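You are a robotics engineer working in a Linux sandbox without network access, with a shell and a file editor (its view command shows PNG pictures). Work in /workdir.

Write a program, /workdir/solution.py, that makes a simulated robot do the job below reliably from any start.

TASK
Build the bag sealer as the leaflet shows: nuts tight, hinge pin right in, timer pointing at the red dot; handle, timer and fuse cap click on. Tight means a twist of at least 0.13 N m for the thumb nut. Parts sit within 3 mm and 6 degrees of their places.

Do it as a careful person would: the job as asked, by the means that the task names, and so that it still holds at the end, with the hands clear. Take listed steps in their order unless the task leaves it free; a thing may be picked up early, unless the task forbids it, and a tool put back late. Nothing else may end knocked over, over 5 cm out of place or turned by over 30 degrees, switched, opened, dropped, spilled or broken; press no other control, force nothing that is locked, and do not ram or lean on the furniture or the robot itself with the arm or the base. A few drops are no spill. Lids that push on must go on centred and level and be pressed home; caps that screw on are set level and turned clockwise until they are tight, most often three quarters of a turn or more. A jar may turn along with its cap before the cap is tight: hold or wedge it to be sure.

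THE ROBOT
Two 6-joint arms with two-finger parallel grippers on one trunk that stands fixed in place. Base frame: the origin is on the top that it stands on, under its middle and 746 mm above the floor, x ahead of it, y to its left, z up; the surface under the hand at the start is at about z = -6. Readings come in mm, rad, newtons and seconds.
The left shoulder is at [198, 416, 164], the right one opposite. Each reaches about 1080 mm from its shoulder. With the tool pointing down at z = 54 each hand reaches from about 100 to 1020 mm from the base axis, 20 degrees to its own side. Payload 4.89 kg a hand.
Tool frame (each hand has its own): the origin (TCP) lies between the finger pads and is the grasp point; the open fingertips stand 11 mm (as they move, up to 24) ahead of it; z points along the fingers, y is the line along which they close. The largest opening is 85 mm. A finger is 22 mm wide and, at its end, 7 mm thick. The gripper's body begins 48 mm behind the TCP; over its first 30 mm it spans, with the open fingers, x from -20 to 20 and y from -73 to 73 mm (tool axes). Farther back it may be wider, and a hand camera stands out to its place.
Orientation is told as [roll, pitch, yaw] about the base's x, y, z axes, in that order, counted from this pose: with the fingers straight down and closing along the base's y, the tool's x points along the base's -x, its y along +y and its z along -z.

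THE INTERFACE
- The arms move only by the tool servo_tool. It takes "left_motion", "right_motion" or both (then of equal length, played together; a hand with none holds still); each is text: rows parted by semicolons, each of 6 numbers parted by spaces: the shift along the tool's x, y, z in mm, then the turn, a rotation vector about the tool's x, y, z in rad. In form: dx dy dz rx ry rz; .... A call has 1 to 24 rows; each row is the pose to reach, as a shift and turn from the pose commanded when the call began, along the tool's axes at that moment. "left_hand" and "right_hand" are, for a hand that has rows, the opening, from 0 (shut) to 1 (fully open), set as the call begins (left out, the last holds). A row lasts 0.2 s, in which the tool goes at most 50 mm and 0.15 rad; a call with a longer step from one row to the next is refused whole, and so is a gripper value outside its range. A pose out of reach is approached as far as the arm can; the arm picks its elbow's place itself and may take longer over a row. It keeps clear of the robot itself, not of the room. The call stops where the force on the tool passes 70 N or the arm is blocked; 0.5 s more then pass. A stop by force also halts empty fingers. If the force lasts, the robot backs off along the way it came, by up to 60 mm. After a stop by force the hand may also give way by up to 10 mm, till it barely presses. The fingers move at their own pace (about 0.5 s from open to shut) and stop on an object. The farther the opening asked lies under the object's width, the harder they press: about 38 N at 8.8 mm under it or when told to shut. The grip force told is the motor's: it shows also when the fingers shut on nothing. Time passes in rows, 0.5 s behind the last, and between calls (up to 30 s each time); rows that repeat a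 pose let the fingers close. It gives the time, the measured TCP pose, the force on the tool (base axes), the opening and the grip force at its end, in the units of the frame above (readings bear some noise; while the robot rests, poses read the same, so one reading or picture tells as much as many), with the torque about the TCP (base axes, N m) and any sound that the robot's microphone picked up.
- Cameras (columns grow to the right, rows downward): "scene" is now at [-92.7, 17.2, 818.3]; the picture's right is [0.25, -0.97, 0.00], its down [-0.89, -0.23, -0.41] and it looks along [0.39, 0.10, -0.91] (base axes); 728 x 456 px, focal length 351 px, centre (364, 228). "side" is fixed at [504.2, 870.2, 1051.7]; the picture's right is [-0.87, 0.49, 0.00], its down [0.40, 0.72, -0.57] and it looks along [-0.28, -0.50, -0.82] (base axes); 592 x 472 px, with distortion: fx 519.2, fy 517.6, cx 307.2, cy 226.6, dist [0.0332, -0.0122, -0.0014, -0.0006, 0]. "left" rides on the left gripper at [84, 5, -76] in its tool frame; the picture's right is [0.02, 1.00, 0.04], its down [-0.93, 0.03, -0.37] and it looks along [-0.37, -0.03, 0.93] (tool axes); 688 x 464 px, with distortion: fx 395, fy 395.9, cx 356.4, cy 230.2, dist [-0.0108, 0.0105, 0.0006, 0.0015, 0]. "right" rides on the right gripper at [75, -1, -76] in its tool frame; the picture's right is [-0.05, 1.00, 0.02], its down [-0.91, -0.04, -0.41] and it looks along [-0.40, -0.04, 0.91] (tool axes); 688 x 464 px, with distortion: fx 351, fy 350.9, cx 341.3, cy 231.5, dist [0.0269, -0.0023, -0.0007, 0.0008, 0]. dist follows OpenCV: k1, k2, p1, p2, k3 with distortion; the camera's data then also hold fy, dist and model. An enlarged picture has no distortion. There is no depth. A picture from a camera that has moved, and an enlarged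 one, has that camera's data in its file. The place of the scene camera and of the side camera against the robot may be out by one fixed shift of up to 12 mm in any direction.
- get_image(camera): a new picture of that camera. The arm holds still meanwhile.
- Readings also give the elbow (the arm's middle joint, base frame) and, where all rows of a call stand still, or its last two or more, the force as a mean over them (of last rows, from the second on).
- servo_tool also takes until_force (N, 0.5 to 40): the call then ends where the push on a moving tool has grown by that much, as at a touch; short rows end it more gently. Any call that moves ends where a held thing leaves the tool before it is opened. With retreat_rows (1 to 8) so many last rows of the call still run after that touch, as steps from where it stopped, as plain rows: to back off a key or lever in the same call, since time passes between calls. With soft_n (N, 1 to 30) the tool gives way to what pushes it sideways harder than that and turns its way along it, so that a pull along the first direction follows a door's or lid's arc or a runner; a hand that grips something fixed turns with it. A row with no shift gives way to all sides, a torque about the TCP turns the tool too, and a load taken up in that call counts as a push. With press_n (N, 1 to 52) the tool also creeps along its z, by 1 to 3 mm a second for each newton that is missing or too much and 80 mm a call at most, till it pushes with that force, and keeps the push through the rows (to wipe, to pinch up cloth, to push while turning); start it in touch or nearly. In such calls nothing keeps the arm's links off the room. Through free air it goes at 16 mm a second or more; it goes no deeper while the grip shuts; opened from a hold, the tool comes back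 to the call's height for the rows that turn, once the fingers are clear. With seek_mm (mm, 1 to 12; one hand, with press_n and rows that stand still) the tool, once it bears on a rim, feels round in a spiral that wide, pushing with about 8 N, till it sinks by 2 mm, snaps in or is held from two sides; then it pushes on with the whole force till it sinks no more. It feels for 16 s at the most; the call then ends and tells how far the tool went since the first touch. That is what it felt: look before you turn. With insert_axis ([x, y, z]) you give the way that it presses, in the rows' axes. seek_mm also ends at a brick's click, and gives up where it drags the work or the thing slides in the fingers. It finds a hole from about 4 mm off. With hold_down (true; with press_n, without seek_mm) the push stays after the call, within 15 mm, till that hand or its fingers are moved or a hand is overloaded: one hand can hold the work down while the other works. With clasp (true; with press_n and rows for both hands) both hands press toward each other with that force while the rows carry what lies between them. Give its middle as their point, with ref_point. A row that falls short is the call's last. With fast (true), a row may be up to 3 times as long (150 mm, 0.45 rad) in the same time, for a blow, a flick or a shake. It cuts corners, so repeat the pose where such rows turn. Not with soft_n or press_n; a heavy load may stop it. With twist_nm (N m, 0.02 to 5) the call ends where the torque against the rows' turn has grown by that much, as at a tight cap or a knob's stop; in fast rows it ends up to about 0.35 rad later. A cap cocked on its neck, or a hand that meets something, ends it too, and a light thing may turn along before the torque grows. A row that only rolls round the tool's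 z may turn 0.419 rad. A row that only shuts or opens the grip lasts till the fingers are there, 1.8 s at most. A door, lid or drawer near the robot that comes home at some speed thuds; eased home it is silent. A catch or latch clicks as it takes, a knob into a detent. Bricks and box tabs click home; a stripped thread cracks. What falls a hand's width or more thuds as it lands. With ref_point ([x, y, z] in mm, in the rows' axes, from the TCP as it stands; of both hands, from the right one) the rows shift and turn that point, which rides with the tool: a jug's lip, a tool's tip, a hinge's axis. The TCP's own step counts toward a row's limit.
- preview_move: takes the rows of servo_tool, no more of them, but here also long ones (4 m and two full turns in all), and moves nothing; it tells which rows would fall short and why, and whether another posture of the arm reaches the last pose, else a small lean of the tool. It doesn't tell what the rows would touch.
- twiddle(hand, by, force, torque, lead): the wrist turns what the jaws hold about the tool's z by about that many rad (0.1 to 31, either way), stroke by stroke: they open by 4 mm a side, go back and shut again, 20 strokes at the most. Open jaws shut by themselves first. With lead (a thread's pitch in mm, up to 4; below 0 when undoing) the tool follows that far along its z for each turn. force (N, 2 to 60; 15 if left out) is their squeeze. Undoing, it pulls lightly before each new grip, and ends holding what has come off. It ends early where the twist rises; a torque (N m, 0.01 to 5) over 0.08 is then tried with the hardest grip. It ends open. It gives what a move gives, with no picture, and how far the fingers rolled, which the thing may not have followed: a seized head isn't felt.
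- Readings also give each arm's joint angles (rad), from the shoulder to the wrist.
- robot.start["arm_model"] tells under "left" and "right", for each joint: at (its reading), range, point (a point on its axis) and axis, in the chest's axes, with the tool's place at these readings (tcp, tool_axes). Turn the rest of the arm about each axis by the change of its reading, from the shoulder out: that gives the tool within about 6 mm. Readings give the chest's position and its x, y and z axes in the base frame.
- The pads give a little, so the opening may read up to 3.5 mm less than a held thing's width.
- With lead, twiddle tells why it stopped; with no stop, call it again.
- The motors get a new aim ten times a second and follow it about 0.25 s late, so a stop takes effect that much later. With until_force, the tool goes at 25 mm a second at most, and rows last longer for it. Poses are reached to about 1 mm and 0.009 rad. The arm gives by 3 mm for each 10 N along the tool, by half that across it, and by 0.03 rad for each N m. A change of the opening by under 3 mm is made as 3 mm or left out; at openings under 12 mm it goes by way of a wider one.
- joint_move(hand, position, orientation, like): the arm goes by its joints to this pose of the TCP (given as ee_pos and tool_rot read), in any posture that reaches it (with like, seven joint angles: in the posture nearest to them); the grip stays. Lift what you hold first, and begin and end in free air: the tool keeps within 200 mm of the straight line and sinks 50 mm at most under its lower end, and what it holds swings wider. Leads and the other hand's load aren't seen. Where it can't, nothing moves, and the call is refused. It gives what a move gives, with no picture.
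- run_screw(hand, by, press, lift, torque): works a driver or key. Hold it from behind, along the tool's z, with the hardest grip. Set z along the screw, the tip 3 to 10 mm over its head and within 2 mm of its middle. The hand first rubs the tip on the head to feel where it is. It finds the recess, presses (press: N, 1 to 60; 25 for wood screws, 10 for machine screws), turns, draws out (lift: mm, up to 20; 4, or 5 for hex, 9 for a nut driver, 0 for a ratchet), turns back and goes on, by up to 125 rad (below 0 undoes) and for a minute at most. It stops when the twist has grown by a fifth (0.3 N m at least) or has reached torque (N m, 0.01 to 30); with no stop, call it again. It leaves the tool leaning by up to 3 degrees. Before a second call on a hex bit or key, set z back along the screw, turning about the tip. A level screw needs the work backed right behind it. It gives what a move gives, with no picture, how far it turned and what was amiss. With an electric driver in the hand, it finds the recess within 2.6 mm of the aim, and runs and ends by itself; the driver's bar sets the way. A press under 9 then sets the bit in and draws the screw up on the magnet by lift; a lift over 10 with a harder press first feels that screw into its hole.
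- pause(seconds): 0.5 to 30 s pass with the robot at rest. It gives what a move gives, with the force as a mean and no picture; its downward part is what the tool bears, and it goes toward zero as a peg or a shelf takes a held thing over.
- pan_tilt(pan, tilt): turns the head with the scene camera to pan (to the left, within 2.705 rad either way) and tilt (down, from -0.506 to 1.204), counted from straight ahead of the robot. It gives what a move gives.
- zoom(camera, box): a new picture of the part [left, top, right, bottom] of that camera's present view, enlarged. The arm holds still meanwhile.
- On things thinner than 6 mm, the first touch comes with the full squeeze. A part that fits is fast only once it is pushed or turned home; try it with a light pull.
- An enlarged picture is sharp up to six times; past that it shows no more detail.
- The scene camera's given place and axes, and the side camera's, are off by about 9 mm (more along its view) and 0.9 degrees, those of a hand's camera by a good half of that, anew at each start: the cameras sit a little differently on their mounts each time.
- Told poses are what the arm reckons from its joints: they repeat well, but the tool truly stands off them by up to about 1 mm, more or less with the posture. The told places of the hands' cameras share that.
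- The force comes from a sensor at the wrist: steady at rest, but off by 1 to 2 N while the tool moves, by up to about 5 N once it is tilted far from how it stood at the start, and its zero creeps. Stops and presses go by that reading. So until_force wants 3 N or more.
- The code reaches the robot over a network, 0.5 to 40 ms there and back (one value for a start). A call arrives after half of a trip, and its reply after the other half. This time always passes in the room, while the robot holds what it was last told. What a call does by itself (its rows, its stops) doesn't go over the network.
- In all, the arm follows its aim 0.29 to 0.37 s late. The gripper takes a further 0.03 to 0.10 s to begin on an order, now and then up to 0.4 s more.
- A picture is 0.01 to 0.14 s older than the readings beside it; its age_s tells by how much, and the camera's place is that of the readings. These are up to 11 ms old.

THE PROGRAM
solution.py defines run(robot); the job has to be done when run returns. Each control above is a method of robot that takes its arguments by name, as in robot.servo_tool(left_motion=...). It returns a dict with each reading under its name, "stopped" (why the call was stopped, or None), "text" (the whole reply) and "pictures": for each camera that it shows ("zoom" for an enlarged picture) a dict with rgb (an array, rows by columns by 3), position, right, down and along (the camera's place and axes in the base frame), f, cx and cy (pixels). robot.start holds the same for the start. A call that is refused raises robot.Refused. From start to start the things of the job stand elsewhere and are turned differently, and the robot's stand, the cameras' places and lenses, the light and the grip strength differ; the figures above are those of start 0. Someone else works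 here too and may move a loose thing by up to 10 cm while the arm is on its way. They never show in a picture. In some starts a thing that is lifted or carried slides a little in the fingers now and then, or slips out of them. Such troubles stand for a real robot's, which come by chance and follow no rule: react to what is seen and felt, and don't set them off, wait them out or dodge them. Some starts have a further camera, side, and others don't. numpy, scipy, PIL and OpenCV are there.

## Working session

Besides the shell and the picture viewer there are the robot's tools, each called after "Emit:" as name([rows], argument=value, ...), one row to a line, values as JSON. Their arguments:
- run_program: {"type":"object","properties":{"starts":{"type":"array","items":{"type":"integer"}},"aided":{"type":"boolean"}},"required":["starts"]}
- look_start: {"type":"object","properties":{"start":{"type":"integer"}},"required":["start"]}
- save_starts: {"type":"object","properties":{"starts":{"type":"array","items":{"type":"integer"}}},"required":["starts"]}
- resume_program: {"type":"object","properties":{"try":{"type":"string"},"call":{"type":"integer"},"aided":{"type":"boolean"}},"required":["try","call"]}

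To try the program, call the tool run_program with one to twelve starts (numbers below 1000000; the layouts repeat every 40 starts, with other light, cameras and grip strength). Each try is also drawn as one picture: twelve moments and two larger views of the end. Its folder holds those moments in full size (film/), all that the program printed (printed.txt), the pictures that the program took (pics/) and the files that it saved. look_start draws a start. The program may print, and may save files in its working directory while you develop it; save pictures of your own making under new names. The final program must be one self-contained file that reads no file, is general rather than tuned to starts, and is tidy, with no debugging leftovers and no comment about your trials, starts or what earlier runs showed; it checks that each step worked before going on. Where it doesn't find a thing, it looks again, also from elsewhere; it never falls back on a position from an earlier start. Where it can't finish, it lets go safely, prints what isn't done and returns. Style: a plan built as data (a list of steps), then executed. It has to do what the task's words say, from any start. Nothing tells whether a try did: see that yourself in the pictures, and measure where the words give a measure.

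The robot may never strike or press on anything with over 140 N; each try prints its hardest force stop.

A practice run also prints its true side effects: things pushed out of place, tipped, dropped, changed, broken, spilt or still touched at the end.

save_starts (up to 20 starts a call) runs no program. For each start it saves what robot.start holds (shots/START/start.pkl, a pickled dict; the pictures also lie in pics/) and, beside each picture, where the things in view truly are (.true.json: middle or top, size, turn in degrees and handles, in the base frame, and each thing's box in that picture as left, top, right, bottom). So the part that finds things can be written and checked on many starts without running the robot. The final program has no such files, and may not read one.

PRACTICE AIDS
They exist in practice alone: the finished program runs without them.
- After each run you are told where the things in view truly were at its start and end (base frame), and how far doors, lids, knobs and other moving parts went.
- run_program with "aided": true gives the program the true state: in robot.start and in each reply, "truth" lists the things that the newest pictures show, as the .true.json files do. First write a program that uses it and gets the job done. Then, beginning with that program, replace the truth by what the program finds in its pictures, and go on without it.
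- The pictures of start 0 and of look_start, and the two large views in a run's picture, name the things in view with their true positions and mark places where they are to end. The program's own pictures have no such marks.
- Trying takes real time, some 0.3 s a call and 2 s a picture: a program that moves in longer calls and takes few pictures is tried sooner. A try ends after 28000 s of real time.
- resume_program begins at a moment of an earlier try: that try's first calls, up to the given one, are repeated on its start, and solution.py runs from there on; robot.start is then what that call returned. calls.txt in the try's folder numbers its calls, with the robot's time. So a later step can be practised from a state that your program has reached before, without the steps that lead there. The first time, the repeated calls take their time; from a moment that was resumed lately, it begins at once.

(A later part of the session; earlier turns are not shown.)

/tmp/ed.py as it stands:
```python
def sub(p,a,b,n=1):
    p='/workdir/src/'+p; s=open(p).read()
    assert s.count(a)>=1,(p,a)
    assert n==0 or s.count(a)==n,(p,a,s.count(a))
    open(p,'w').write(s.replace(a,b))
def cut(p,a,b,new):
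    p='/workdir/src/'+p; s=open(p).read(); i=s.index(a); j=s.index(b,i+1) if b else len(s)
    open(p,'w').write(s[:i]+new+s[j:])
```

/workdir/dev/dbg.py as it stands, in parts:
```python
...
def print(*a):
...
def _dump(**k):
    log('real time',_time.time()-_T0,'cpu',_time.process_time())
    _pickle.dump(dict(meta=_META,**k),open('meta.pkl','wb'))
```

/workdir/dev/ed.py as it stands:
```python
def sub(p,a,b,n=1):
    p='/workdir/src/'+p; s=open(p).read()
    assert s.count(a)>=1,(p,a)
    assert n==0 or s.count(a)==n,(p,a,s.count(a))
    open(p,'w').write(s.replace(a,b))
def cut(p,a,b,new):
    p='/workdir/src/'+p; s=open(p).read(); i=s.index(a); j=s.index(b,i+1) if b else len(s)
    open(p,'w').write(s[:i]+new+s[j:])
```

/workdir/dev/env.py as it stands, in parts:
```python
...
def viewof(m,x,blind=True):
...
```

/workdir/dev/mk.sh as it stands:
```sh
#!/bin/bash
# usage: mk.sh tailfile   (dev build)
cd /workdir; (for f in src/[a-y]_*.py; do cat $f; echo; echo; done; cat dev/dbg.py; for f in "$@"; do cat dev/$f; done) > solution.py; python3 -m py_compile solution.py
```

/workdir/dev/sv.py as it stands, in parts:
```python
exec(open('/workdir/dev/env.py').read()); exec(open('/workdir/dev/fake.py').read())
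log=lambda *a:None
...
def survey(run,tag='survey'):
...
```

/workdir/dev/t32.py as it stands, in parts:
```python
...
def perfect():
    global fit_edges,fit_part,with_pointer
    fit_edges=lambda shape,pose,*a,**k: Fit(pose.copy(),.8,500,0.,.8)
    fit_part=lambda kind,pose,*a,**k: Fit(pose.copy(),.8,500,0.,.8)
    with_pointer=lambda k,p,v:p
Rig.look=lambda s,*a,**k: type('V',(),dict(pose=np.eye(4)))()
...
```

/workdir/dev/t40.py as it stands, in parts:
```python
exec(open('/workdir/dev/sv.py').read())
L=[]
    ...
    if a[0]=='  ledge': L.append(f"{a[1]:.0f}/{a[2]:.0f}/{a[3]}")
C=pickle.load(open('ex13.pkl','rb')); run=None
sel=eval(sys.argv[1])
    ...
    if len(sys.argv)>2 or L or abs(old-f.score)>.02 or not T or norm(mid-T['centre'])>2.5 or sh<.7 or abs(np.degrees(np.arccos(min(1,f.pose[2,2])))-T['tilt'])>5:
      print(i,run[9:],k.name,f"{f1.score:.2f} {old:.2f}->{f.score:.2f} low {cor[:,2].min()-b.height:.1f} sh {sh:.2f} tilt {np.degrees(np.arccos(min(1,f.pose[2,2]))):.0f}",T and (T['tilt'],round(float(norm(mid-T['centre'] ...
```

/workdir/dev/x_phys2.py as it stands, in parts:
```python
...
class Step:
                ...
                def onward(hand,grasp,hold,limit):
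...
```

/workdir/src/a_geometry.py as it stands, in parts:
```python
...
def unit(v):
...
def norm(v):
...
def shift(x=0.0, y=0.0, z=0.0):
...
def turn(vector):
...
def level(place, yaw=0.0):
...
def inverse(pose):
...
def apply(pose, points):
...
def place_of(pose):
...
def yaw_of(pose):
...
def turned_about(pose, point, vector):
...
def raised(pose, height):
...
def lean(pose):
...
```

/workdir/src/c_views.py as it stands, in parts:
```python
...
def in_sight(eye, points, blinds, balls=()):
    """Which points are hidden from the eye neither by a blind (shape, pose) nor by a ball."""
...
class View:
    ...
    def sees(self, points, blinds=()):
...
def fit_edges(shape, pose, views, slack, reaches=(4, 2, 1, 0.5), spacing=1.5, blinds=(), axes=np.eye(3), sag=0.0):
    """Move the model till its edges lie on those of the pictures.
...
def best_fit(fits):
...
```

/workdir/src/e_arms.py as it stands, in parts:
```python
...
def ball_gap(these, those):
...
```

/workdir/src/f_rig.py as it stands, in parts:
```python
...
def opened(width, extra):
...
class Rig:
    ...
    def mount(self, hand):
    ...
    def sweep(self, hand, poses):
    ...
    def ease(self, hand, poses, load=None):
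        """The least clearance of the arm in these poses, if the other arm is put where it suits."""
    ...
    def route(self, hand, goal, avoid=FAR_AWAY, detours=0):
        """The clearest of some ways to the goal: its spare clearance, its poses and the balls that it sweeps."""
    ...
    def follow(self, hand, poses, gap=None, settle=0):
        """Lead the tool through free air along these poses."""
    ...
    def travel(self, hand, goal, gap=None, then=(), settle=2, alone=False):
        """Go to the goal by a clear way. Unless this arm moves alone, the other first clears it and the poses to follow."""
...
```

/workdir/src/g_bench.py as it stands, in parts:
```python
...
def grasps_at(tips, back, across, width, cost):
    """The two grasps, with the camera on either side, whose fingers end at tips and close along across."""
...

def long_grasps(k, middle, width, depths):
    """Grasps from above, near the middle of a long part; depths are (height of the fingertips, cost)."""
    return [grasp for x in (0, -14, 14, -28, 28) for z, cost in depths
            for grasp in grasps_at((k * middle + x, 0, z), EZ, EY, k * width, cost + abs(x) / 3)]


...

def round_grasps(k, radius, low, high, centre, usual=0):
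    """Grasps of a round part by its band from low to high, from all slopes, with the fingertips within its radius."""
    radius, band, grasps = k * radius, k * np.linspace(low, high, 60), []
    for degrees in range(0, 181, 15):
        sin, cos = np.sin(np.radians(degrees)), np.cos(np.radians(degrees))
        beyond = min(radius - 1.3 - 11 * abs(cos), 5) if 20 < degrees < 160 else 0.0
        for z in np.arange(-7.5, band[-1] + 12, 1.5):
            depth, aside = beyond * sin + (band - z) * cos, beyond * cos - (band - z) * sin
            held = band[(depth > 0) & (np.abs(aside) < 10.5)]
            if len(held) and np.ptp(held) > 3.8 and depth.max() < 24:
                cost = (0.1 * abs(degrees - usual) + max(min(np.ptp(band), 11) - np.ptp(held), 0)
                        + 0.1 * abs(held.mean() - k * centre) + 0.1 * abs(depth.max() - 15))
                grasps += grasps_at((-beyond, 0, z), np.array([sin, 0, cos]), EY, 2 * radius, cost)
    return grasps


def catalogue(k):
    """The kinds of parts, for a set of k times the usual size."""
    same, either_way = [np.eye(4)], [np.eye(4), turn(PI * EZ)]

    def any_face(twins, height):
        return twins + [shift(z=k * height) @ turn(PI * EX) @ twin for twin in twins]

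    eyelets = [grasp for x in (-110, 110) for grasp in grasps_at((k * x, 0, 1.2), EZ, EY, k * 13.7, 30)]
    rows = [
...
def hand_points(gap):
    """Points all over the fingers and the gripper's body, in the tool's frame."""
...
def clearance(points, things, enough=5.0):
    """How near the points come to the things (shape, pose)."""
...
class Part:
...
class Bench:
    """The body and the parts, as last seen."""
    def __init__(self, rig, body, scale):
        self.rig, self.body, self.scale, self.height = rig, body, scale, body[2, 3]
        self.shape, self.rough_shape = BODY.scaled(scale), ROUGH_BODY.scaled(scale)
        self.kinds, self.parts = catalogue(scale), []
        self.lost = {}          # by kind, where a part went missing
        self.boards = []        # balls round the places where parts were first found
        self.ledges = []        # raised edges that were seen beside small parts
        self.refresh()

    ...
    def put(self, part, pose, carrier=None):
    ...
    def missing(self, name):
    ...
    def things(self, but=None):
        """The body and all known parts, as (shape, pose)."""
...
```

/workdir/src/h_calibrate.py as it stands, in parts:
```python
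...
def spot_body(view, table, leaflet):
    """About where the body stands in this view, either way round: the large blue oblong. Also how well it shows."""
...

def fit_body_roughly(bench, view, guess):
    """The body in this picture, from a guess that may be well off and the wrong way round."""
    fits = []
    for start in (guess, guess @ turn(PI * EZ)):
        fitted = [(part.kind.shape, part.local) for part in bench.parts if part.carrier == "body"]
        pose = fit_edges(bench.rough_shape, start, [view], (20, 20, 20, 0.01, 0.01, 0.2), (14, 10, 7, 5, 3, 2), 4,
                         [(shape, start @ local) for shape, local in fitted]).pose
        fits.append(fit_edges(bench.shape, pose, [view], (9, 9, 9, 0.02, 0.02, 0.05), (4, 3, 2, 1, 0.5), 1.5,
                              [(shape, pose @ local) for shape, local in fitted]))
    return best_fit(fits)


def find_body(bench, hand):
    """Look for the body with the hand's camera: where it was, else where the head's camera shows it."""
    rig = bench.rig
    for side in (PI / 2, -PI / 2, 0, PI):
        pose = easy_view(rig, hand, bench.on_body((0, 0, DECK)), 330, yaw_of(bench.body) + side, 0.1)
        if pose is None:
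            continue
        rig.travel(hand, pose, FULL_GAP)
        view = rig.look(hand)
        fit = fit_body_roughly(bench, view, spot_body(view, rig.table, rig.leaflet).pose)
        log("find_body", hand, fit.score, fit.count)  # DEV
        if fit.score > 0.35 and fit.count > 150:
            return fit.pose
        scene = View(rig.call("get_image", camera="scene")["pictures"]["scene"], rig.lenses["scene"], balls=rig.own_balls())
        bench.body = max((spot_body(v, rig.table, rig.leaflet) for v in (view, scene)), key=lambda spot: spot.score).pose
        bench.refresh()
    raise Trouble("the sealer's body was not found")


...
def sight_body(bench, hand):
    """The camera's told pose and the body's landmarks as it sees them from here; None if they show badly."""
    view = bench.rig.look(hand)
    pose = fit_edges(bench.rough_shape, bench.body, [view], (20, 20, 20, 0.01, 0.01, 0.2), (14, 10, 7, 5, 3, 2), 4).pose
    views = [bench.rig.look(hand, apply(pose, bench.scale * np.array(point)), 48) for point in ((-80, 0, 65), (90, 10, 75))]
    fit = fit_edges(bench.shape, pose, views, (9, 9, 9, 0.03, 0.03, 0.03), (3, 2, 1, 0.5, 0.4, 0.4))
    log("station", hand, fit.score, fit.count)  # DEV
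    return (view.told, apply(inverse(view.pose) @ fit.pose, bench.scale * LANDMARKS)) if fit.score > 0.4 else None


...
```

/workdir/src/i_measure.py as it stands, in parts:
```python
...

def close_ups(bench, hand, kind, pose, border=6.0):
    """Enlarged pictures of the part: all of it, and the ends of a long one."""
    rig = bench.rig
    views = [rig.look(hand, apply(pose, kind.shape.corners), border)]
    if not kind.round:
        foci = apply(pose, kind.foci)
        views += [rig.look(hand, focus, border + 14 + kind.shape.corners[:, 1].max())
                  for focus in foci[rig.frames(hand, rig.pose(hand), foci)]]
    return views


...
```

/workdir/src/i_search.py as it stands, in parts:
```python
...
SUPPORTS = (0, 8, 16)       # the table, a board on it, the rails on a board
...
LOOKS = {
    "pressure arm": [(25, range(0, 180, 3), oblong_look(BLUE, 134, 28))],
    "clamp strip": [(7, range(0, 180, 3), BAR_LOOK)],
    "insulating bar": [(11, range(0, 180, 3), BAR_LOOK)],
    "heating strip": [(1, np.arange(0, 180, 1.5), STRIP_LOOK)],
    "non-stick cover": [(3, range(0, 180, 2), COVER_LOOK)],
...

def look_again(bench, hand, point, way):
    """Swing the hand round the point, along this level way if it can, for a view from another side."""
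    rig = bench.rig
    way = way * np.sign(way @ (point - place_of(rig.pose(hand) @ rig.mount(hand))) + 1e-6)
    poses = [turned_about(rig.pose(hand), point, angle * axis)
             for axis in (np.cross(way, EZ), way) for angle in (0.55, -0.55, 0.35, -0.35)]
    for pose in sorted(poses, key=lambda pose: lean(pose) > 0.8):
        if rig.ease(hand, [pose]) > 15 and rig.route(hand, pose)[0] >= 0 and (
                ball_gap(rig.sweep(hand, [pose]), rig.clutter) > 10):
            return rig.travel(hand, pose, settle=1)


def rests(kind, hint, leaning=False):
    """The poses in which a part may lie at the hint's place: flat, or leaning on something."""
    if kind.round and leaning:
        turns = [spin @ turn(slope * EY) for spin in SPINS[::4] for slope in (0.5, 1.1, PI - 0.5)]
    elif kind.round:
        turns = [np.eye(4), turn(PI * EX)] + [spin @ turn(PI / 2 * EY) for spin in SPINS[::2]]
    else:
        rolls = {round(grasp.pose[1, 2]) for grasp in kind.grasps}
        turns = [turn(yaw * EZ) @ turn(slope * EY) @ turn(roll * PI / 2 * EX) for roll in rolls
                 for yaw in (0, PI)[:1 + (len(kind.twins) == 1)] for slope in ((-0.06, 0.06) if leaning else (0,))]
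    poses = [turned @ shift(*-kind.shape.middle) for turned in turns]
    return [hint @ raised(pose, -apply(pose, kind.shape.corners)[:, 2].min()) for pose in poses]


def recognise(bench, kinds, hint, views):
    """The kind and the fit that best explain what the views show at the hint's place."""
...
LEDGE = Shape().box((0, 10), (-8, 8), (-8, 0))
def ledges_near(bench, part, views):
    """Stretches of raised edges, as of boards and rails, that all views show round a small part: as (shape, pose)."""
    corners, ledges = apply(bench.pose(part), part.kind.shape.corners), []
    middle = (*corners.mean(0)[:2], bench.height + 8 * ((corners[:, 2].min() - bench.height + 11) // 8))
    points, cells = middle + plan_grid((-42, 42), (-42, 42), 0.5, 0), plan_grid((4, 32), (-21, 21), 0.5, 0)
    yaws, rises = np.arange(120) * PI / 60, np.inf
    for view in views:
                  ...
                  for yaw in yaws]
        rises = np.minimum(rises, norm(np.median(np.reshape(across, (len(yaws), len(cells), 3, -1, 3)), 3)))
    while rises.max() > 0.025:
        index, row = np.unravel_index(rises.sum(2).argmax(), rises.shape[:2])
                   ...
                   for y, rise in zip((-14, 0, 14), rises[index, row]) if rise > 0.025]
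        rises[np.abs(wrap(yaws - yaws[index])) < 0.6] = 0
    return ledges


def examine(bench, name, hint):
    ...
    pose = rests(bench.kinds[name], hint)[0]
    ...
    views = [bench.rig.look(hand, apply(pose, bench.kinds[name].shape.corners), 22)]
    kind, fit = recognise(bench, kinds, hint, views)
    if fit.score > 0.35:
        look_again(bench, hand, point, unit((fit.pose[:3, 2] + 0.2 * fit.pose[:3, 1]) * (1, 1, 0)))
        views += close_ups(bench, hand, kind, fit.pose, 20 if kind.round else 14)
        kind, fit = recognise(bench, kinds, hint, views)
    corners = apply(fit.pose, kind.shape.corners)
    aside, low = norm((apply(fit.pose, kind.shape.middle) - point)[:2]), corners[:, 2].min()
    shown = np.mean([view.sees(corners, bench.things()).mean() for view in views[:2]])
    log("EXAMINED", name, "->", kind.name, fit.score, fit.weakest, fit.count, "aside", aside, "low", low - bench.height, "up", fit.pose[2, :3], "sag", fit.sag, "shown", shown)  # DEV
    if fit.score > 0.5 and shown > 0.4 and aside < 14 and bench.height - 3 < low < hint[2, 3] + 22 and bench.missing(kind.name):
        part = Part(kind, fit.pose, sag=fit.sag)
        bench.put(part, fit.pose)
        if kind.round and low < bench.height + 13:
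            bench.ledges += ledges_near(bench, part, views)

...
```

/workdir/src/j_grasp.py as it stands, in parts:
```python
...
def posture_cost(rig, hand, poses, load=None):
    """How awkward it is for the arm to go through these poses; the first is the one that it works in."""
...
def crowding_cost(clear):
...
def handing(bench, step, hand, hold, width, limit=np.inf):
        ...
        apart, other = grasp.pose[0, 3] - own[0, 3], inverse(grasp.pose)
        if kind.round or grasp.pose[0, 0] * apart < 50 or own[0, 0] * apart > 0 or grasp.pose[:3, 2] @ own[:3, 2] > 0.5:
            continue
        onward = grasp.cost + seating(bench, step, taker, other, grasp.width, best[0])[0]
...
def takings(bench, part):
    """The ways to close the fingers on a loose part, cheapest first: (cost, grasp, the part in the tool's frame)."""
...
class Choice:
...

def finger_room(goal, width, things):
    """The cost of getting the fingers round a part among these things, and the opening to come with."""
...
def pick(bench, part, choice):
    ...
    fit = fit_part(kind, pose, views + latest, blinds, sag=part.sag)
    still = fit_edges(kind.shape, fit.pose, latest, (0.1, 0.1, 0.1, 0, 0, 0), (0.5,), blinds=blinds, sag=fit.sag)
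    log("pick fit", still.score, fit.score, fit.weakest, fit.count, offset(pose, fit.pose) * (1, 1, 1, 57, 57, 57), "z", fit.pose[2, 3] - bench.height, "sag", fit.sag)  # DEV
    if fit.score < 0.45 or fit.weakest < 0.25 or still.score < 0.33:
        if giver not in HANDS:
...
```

```bash
cd /workdir/dev && cat > /tmp/e6.py <<'EOF'
import sys; sys.path.insert(0,'/workdir/dev')
from ed import *
cut('i_search.py','''    while rises.max() > 0.025:''','''        rises[np.abs(wrap''','''    rises += np.minimum(rises, np.median(rises, 2, keepdims=True))
    rises *= rises > 0.19
    while rises.any():
        index, row = np.unravel_index(rises.sum(2).argmax(), rises.shape[:2])
        log("  ledge", np.degrees(yaws[index]), cells[row, 0, 0], rises[index, row])  # DEV
        ledges += [(LEDGE, level(middle, yaws[index]) @ shift(cells[row, 0, 0], y))
                   for y, rise in zip((-14, 0, 14), rises[index, row]) if rise]
''')
sub('i_search.py','''    """Stretches of raised edges, as of boards and rails, that all views show round a small part: as (shape, pose)."""
    corners, ledges = apply(bench.pose(part), part.kind.shape.corners), []
    middle = (*corners.mean(0)[:2], bench.height + 8 * ((corners[:, 2].min() - bench.height + 11) // 8))
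''','''    """The stretches of a board's edge that all views show beside a small part on the table: as (shape, pose)."""
    middle, ledges = (*apply(bench.pose(part), part.kind.shape.middle)[:2], bench.height + SUPPORTS[1]), []
''')
sub('i_search.py','low < bench.height + 13','low < bench.height + 4.5')
sub('g_bench.py','raised edges that were seen beside small parts',"the boards' edges, where they were seen beside small parts")
sub('i_measure.py','''def close_ups(''','''def backing(kind, fit, views, blinds):
    """How well the views from one place bear a fit out by themselves."""
    return fit_edges(kind.shape, fit.pose, views, (0.7, 0.7, 0.7, 0.005, 0.005, 0.005), (1, 0.5, 0.35), 1.2, blinds, sag=fit.sag).score


def close_ups(''')
sub('j_grasp.py','''    still = fit_edges(kind.shape, fit.pose, latest, (0.1, 0.1, 0.1, 0, 0, 0), (0.5,), blinds=blinds, sag=fit.sag)
''','')
sub('j_grasp.py','log("pick fit", still.score,','log("pick fit", backing(kind, fit, latest, blinds),')
sub('j_grasp.py','still.score < 0.33','backing(kind, fit, latest, blinds) < 0.38')
cut('h_calibrate.py','def fit_body_roughly','def find_body(','''def fit_body_roughly(bench, view, guesses):
    """The body in this picture, from guesses that may be well off."""
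    fits, fitted = [], [(part.kind.shape, part.local) for part in bench.parts if part.carrier == "body"]
    for x, y in itertools.product((0, -16, 16), repeat=2):
        for start in (shift(x, y) @ guess for guess in guesses):
            pose = fit_edges(bench.rough_shape, start, [view], (20, 20, 20, 0.01, 0.01, 0.2), (14, 10, 7, 5, 3, 2), 4,
                             [(shape, start @ local) for shape, local in fitted]).pose
            fits.append(fit_edges(bench.shape, pose, [view], (9, 9, 9, 0.02, 0.02, 0.05), (4, 3, 2, 1, 0.5), 1.5,
                                  [(shape, pose @ local) for shape, local in fitted]))
        if best_fit(fits).score > 0.55:
            break
    return best_fit(fits)


''')
sub('h_calibrate.py','''        fit = fit_body_roughly(bench, view, spot_body(view, rig.table, rig.leaflet).pose)
''','''        guess = spot_body(view, rig.table, rig.leaflet).pose
        fit = fit_body_roughly(bench, view, [guess, guess @ turn(PI * EZ)])
''')
sub('h_calibrate.py','''    pose = fit_edges(bench.rough_shape, bench.body, [view], (20, 20, 20, 0.01, 0.01, 0.2), (14, 10, 7, 5, 3, 2), 4).pose
''','''    pose = fit_body_roughly(bench, view, [bench.body]).pose
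''')
sub('h_calibrate.py','''        if fit.score > 0.35 and fit.count > 150:
            return fit.pose
''','''        if fit.score > 0.35 and fit.count > 150:
            return level(place_of(fit.pose), yaw_of(fit.pose))
''')
EOF
python3 /tmp/e6.py; cat > t41.py <<'EOF'
exec(open('/workdir/dev/sv.py').read())
L=[]
def log(*a):
    if a[0]=='  ledge': L.append(f"{a[1]:.0f}/{a[2]:.0f}/{(a[3]>0).sum()}")
C=pickle.load(open(sys.argv[2] if len(sys.argv)>2 else 'ex13.pkl','rb')); run=None
sel=eval(sys.argv[1])
for i,c in enumerate(C):
    if i not in sel: continue
    if c['run']!=run: run=c['run']; m,b,_=survey(run,'none')
    n=c['name']; kinds=[b.kinds[o] for o in LOOKS if LOOKS[o][0][2] is LOOKS[n][0][2]]
    V=[viewof(m,k) for k in c['pics']]
    k,f=recognise(b,kinds,c['hint'],V); L.clear(); cor=apply(f.pose,k.shape.corners)
    B=[backing(k,f,w,b.things()) for w in (V[:1],V[1:]) if w]
    T=[t for t in V[0].meta['truth'] or [] if t['name']==k.name and norm(apply(f.pose,k.shape.middle)-t['centre'])<10]
    if T:
        p=Part(k,f.pose); b.put(p,f.pose)
        if k.round and cor[:,2].min()<b.height+4.5: ledges_near(b,p,V)
    if not T or min(B)<.7 or L: print(i,k.name[:4],'T' if T else 'F',f"{f.score:.2f}",np.array(B),*L,end='; ',flush=True)
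EOF
(python3 t41.py 'range(60)' > /tmp/o1 2>&1 & python3 t41.py 'range(60,130)' > /tmp/o2 2>&1; wait); cat /tmp/o1 /tmp/o2; python3 - <<'EOF'
exec(open('/workdir/dev/sv.py').read())
m,b,_=survey('013_start130','none'); m['lenses']['right'].error=np.eye(4); b=Bench(b.rig,b.body,.96)
v=viewof(m,0); f=fit_body_roughly(b,v,[b.body]); b.body=level(place_of(f.pose),yaw_of(f.pose)); print()
for i in range(1,25,3):
    t=time.process_time(); f=fit_body_roughly(b,viewof(m,i),[b.body]); g=fit_edges(b.shape,f.pose,[viewof(m,i+1),viewof(m,i+2)],(9, 9, 9, 0.03, 0.03, 0.03), (3, 2, 1, 0.5, 0.4, 0.4)); print(f"{f.score:.2f}/{g.score:.2f}/{time.process_time()-t:.1f}s",end=' ')
EOF
```

```text
4 heat T 0.68 [0.62 0.73]; 5 non- T 0.66 [0.7  0.69]; 16 insu T 0.70 [0.61 0.79]; 18 clam T 0.80 [0.63 0.95]; 20 non- T 0.69 [0.76 0.68]; 31 clam T 0.81 [0.65 0.92]; 33 clam T 0.78 [0.65 0.94]; 34 heat T 0.62 [0.59 0.65]; 40 thum T 0.61 [0.82 0.82] 264/30/3; 44 cera F 0.95 [0.   0.98]; 45 pres T 0.73 [0.68 0.77]; 49 heat T 0.66 [0.65 0.67]; 50 non- T 0.71 [0.7  0.74]; 52 arm  T 0.78 [0.76 0.8 ] 270/28/1; 64 heat T 0.67 [0.66 0.68]; 65 non- T 0.61 [0.72 0.55]; 66 fuse T 0.69 [0.65 0.74]; 68 time T 0.90 [0.93 0.93] 75/16/3; 72 thum T 0.77 [0.79 0.79] 348/16/3; 75 pres T 0.78 [0.67 0.85]; 79 heat T 0.71 [0.69 0.75]; 81 fuse T 0.89 [0.92 0.86] 252/28/3; 90 pres T 0.79 [0.64 0.89]; 93 insu T 0.73 [0.68 0.78]; 94 heat T 0.69 [0.65 0.73]; 95 non- T 0.68 [0.75 0.69]; 96 fuse T 0.85 [0.88 0.91] 15/20/3; 98 time T 0.88 [0.92 0.87] 90/20/3 288/12/1; 99 time F 0.17 [0.17]; 100 time F 0.40 [0.57 0.27]; 101 time F 0.36 [0.1  0.53]; 106 thum T 0.74 [0.84 0.61] 285/18/3; 108 time F 0.32 [0.54 0.16]; 109 time F 0.33 [0.32]; 110 time F 0.38 [0.5  0.26]; 111 time T 0.81 [0.83 0.83] 297/14/2 87/22/1; 112 time F 0.68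 [0.68]; 113 time F 0.58 [0.59]; 114 time F 0.40 [0.41]; 115 pres T 0.70 [0.68 0.75]; 117 clam T 0.82 [0.65 0.94]; 118 insu T 0.72 [0.63 0.77]; 120 non- T 0.66 [0.78 0.64]; 125 thum T 0.82 [0.85 0.81] 9/12/3; 
0.68/0.80/0.4s 0.59/0.79/0.8s 0.63/0.80/0.4s 0.60/0.76/0.9s 0.67/0.90/0.3s 0.68/0.84/0.4s 0.66/0.77/0.8s 0.57/0.82/0.4s 
```

```bash
cd /workdir/dev && cat > /tmp/e7.py <<'EOF'
import sys; sys.path.insert(0,'/workdir/dev')
from ed import *
cut('i_search.py','def look_again(','def rests(','''def look_again(bench, hand, point, way):
    """Swing the hand round the point, along this level way if it can, for a view from another side; tells whether it did."""
    rig = bench.rig
    way = way * np.sign(way @ (point - place_of(rig.pose(hand) @ rig.mount(hand))) + 1e-6)
    poses = [turned_about(rig.pose(hand), point, angle * axis)
             for axis in (np.cross(way, EZ), way) for angle in (0.55, -0.55, 0.35, -0.35)]
    for pose in sorted(poses, key=lambda pose: lean(pose) > 0.8):
        if in_sight(place_of(pose @ rig.mount(hand)), point[None], bench.things()[:1]).all() and rig.ease(hand, [pose]) > 15 and (
                rig.route(hand, pose)[0] >= 0 and ball_gap(rig.sweep(hand, [pose]), rig.clutter) > 10):
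            rig.travel(hand, pose, settle=1)
            return True
    return False


''')
cut('i_search.py','''    kind, fit = recognise(bench, kinds, hint, views)
    if fit.score > 0.35:''','''        part = Part(kind, fit.pose''','''    kind, fit = recognise(bench, kinds, hint, views)
    if fit.score < 0.4:
        log("EXAMINED", name, "->", kind.name, fit.score, fit.weakest, fit.count, "aside")  # DEV
        return
    needed = 0.47 if look_again(bench, hand, point, unit((fit.pose[:3, 2] + 0.2 * fit.pose[:3, 1]) * (1, 1, 0))) else 0.65
    latest = close_ups(bench, hand, kind, fit.pose, 20 if kind.round else 14)
    kind, fit = recognise(bench, kinds, hint, views + latest)
    corners = apply(fit.pose, kind.shape.corners)
    aside, low = norm((apply(fit.pose, kind.shape.middle) - point)[:2]), corners[:, 2].min()
    shown = all(backing(kind, fit, some, bench.things()) > needed and some[0].sees(corners, bench.things()).mean() > 0.25
                for some in (views, latest))
    log("EXAMINED", name, "->", kind.name, fit.score, fit.weakest, fit.count, "aside", aside, "low", low - bench.height, "up", fit.pose[2, :3], "sag", fit.sag, "shown", shown, needed, [round(float(backing(kind, fit, some, bench.things())), 2) for some in (views, latest)])  # DEV
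    if shown and fit.score > 0.43 and aside < 14 and bench.height - 3.5 < low < hint[2, 3] + 22 and bench.missing(kind.name):
''')
cut('g_bench.py','def round_grasps(','def catalogue(','''def round_grasps(k, radius, low, high, centre, usual=0):
    """Grasps of a round part by its band from low to high, from all slopes, with the fingertips more or less beyond its axis."""
    radius, band, grasps = k * radius, k * np.linspace(low, high, 60), []
    for degrees in range(0, 181, 15):
        sin, cos = np.sin(np.radians(degrees)), np.cos(np.radians(degrees))
        within = min(radius - 1.3 - 11 * abs(cos), 5)
        reaches = [(within, 0)] + [(4, 1.5)] * int(within < 2) if 20 < degrees < 160 else [(0, 0), (-6, 2.5), (6, 2.5)]
        for (beyond, extra), z in itertools.product(reaches, np.arange(-7.5, band[-1] + 12, 1.5)):
            depth, aside = beyond * sin + (band - z) * cos, beyond * cos - (band - z) * sin
            held = band[(depth > 0) & (np.abs(aside) < 10.5)]
            if len(held) and np.ptp(held) > 3.8 and depth.max() < 24:
                cost = (extra + 0.1 * abs(degrees - usual) + max(min(np.ptp(band), 11) - np.ptp(held), 0)
                        + 0.1 * abs(held.mean() - k * centre) + 0.1 * abs(depth.max() - 15))
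                grasps += grasps_at((-beyond, 0, z), np.array([sin, 0, cos]), EY, 2 * radius, cost)
    return grasps


''')
cut('j_grasp.py','def finger_room(','# -----','''def finger_room(goal, width, things, ledges):
    """The cost of getting the fingers round a part among these things, and the opening to come with."""
    options = []
    for opening, cost in ((opened(width, 9), 0), (opened(width, 5), 2)):
        points = apply(goal, np.vstack([hand_points(round(width)), hand_points(opening), hand_points(opening) - 18 * EZ]))
        options.append((cost + crowding_cost(clearance(points, things)) + min(crowding_cost(clearance(points, ledges)), 30), opening))
    return min(options)


def choose(bench, part, onward):
    """The best hand and grasp for a loose part; onward(hand, hold, width, limit) is the cost of what is to follow."""
    def posture(hand, goal):
        return posture_cost(bench.rig, hand, [goal, goal @ shift(z=-55), raised(goal, 90)]) - 5 * lean(goal)

    best, things, sequels, postures = Choice(500.0), bench.things(but=part), {}, {}
    for (cost, grasp, hold), hand in itertools.product(takings(bench, part), HANDS):
        goal, limit = bench.pose(part) @ inverse(hold), best.cost - cost - 0.5
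        if limit < 1.5:
            break
        alike = hand, *np.rint(20 * goal[:3, :3]).ravel()
        if alike not in postures:
            postures[alike] = posture(hand, goal)
        if postures[alike] + sequels.get((hand, grasp), 0) > limit:
            continue
        later = sequels.get((hand, grasp)) or onward(hand, hold, grasp.width, limit)[0]
        sequels[hand, grasp] = later if part.kind.spins else 0
        if postures[alike] + later < limit:
            crowding, opening = finger_room(goal, grasp.width, things, bench.ledges)
            if postures[alike] + later + crowding < limit:
                choice = Choice(cost + posture(hand, goal) + later + crowding, hand, hold, grasp.width, opening)
                best = min(best, choice, key=lambda choice: choice.cost)
    return best


''')
EOF
python3 /tmp/e7.py; sed -i 's/global fit_edges,fit_part,with_pointer/global fit_edges,fit_part,oriented/; s/with_pointer=lambda k,p,v:p/oriented=lambda k,p,v,b:p/; s/rig.leaflet=m\[.leaflet.\]; bench=/rig.leaflet=m["leaflet"]; rig.berths=rig.find_berths(); bench=/' t32.py; (timeout 560 python3 -u t32.py 0 1 011_start17 011_start5 011_start14 > /tmp/o1 2>&1 & timeout 560 python3 -u t32.py 0 1 011_start7 012_start132 012_start159 > /tmp/o2 2>&1; wait); cat /tmp/o1 /tmp/o2 | cut -c1-250
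```

```text
011_start17 ok:1/34 ok:0/19 ok:1/48 ok:0/28 ok:0/20 ok:10/52 ok:2/47 ok:3/40 ok:1/36 ok:5/30 ok:5/33 ok:1/29 ok:1/37 ok:1/44 ok:4/40
011_start5 ok:0/29 ok:0/20 ok:1/44 ok:0/23 ok:0/27 ok:1/27 ok:1/28 ok:2/33 ok:1/30 ok:2/32 ok:1/32 ok:2/39 ok:0/37 ok:1/34 ok:1/36
pressure arm: neither hand can get at the pressure arm
pressure arm: neither hand can get at the pressure arm
pressure arm: neither hand can get at the pressure arm
pressure arm: neither hand can get at the pressure arm
pressure arm: neither hand can get at the pressure arm
pressure arm: neither hand can get at the pressure arm
pressure arm: neither hand can get at the pressure arm
011_start14 ok:0/27 ok:1/35 ok:1/51 ok:1/40 ok:5/51 ok:1/38 ok:1/31 ok:1/30 ok:5/47 ok:2/35 ok:1/35 ok:1/32 FAIL:0/29 ok:1/40 ok:1/45
011_start7 ok:0/27 ok:0/31 ok:1/51 ok:1/31 ok:1/24 ok:2/28 ok:2/38 ok:2/52 ok:2/37 ok:7/32 ok:6/38 ok:3/40 ok:1/34 ok:4/54 ok:1/32
012_start132 ok:0/21 ok:0/34 ok:1/42 ok:0/26 ok:0/26 ok:1/27 ok:1/27 ok:6/56 ok:1/30 ok:3/32 ok:2/39 ok:1/31 ok:3/70 ok:1/34 ok:1/32
012_start159 ok:0/22 ok:0/27 ok:1/44 ok:0/23 ok:1/32 ok:1/31 ok:1/28 ok:6/49 ok:1/34 ok:6/32 ok:11/69 ok:6/47 ok:0/27 ok:4/51 ok:6/52
```

```bash
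cd /workdir/dev && sed '/^    perfect(); /,$d' t32.py > /tmp/t.py && cat >> /tmp/t.py <<'EOF'
p=[p for p in bench.parts if p.kind.name=='pressure arm'][0]; print(p.local,[t for t in A if t['name']=='pressure arm'], inverse(rig.leaflet)@p.local)
T=takings(bench,p); print(len(T))
for c,g,h in T:
    goal=p.local@inverse(h); print(round(c,1),[round(posture_cost(rig,hh,[goal,goal@shift(z=-55),raised(goal,90)]),1) for hh in HANDS],finger_room(goal,g.width,bench.things(but=p),[]))
EOF
python3 /tmp/t.py 0 1 011_start14
```

```text
[[  -0.96    0.29   -0.    225.87]
 [  -0.29   -0.96   -0.   -591.64]
 [  -0.     -0.      1.      4.99]
 [   0.      0.      0.      1.  ]] [{'name': 'pressure arm', 'centre': [227.0, -592.0, 27.0], 'size': [274.0, 20.0, 43.0], 'yaw': -163.0, 'tilt': 0, 'foot_top_z': [6.0, 48.0]}] [[  -0.97    0.25   -0.   -309.07]
 [  -0.25   -0.97   -0.   -325.93]
 [  -0.     -0.      1.      9.99]
 [   0.      0.      0.      1.  ]]
10
0.0 [inf, inf] (0, 28)
0.0 [inf, inf] (0, 28)
4.7 [inf, inf] (0, 28)
4.7 [inf, inf] (0, 28)
4.7 [inf, inf] (0, 28)
4.7 [inf, inf] (0, 28)
9.3 [inf, np.float64(8.1)] (0, 28)
9.3 [inf, np.float64(8.2)] (0, 28)
9.3 [inf, inf] (0, 28)
9.3 [inf, inf] (0, 28)
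```

```bash
cd /workdir/dev && cat > /tmp/e8.py <<'EOF'
import sys; sys.path.insert(0,'/workdir/dev')
from ed import *
sub('j_grasp.py','alike = hand, *np.rint(20 * goal[:3, :3]).ravel()','alike = hand, *np.rint(20 * goal[:3, :3]).ravel(), *np.rint(place_of(goal) / 12)')
cut('g_bench.py','def long_grasps(','def round_grasps(','''SLANTS = [(0, 0), (0.3, 22), (-0.3, 22), (0.55, 30), (-0.55, 30)]      # of the fingers along a long part, with their costs


def long_grasps(k, middle, width, depths, up=EZ, across=EY, places=(0, -14, 14, -28, 28), aside=0):
    """Grasps from above, near the middle of a long part; depths are (height of the fingertips, cost)."""
    return [grasp for x, (depth, cost), (slant, extra) in itertools.product(places, depths, SLANTS) if not slant or abs(x) != 14
            for grasp in grasps_at((k * middle + x) * EX + k * aside * across + (depth + 9 * abs(slant)) * up,
                                   np.cos(slant) * up + np.sin(slant) * EX, across, k * width, cost + extra + abs(x) / 3)]


def side_grasps(k, middle, half_width, height):
    """Grasps of a long part that lies on its side."""
    return [grasp for side in (-1, 1)
            for grasp in long_grasps(k, middle, height, [(2 - k * half_width, -9)], side * EY, EZ, (-28, 28), height / 2)]


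''')
EOF
python3 /tmp/e8.py; (timeout 560 python3 -u t32.py 0 1 011_start14 011_start17 012_start130 012_start122 012_start120 012_start121 012_start128 011_start6 > /tmp/o1 2>&1 & timeout 560 python3 -u t32.py 0 1 011_start11 012_start133 012_start138 012_start139 012_start145 012_start148 011_start3 010_start24 > /tmp/o2 2>&1; wait); cat /tmp/o1 /tmp/o2 | cut -c1-200 | uniq
```

```text
011_start14 ok:0/27 ok:1/35 ok:1/51 ok:1/40 ok:5/51 ok:1/38 ok:1/31 ok:1/30 ok:6/47 ok:2/35 ok:1/35 ok:1/32 ok:1/33 ok:1/46 ok:1/40
011_start17 ok:1/34 ok:0/19 ok:1/48 ok:1/28 ok:0/20 ok:12/52 ok:3/47 ok:4/40 ok:2/36 ok:6/30 ok:7/33 ok:1/29 ok:1/37 ok:1/44 ok:6/40
012_start130 ok:1/33 ok:0/25 ok:1/48 ok:1/31 ok:1/24 ok:3/32 ok:2/29 ok:6/51 ok:20/62 ok:15/38 ok:1/35 ok:1/31 ok:1/51 ok:2/46 ok:6/43
012_start122 ok:0/22 ok:0/26 ok:0/40 ok:1/28 ok:0/28 ok:1/33 ok:1/30 ok:1/28 ok:3/33 ok:17/61 ok:8/49 ok:1/46 ok:3/66 ok:1/46 ok:1/38
012_start120 ok:0/32 ok:0/22 ok:1/45 ok:1/27 ok:1/27 ok:4/35 ok:1/30 ok:2/34 ok:1/31 ok:2/35 ok:1/41 ok:1/37 ok:0/29 ok:2/58 ok:1/42
012_start121 ok:0/22 ok:0/26 ok:1/50 ok:0/21 ok:0/25 ok:1/27 ok:1/28 ok:1/30 ok:1/29 ok:1/28 ok:3/41 ok:1/37 ok:2/45 ok:1/33 ok:1/33
012_start128 ok:0/22 ok:0/27 ok:1/46 ok:0/27 ok:0/27 ok:1/28 ok:1/33 ok:1/31 ok:2/30 ok:2/30 ok:2/40 ok:1/43 ok:0/28 ok:1/39 ok:2/41
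011_start6 ok:0/21 ok:0/35 ok:1/43 ok:0/22 ok:1/29 ok:1/27 ok:1/26 ok:1/27 ok:7/52 ok:2/35 ok:2/38 ok:3/50 ok:1/40 ok:2/43 ok:7/75
011_start11 ok:0/30 ok:0/22 ok:1/48 ok:0/28 ok:1/36 ok:1/33 ok:2/28 ok:1/27 ok:1/33 ok:2/30 ok:1/34 ok:1/33 ok:1/60 ok:1/50 ok:1/36
012_start133 ok:1/31 ok:1/43 ok:1/39 ok:1/28 ok:1/21 ok:2/30 ok:2/28 ok:3/32 ok:5/36 ok:14/33 ok:9/51 ok:4/51 ok:2/58 ok:1/42 ok:3/47
012_start138 ok:0/26 ok:0/18 ok:1/45 ok:0/26 ok:1/25 ok:1/30 ok:3/46 ok:3/49 ok:1/36 ok:2/29 ok:4/37 ok:1/35 ok:3/70 ok:1/32 ok:1/30
012_start139 ok:0/27 ok:0/20 ok:1/44 ok:0/21 ok:0/21 ok:1/29 ok:3/30 ok:2/29 ok:1/30 ok:1/30 ok:1/43 ok:1/49 ok:1/31 ok:1/38 ok:1/34
012_start145 ok:1/42 ok:0/19 ok:1/69 ok:0/20 ok:0/25 ok:2/28 ok:1/41 ok:1/27 ok:1/31 ok:2/29 ok:1/29 ok:1/36 ok:1/28 ok:1/37 ok:1/32
fuse cap: the arms are in each other's way
012_start148 ok:0/34 ok:0/24 ok:1/47 ok:0/26 ok:1/27 ok:1/34 ok:1/28 ok:2/31 ok:1/31 ok:2/32 ok:17/100 ok:2/49 ok:0/31 ok:1/46 ok:1/39
011_start3 ok:0/27 ok:0/20 ok:1/47 ok:0/29 ok:0/28 ok:2/30 ok:2/30 ok:1/30 ok:1/32 ok:1/30 ok:1/32 ok:1/38 ok:1/33 ok:1/39 ok:1/37
010_start24 ok:0/32 ok:0/22 ok:1/49 ok:0/30 ok:0/23 ok:3/33 ok:1/36 ok:1/27 ok:2/27 ok:2/27 ok:1/31 ok:1/35 ok:0/30 ok:1/38 ok:1/33
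```

```bash
cd /workdir/dev && cat > /tmp/e9.py <<'EOF'
import sys; sys.path.insert(0,'/workdir/dev')
from ed import *
sub('j_grasp.py','''        if kind.round or grasp.pose[0, 0] * apart < 50 or own[0, 0] * apart > 0 or grasp.pose[:3, 2] @ own[:3, 2] > 0.5:
''','''        square = max(abs(grasp.pose[0, 2]), abs(own[0, 2]), grasp.pose[:3, 2] @ own[:3, 2]) < 0.2
        if kind.round or not square or grasp.pose[0, 0] * apart < 50 or own[0, 0] * apart > 0:
''')
EOF
python3 /tmp/e9.py; sed -i "s/log('real time',_time.time()-_T0,'cpu',_time.process_time())/import resource; log('real time',_time.time()-_T0,'cpu',_time.process_time(),'MB',resource.getrusage(0).ru_maxrss\/1e3)/" dbg.py; ./mk.sh x_full.py; rm -rf ../runs/014_*
```

```text
(no output)
```

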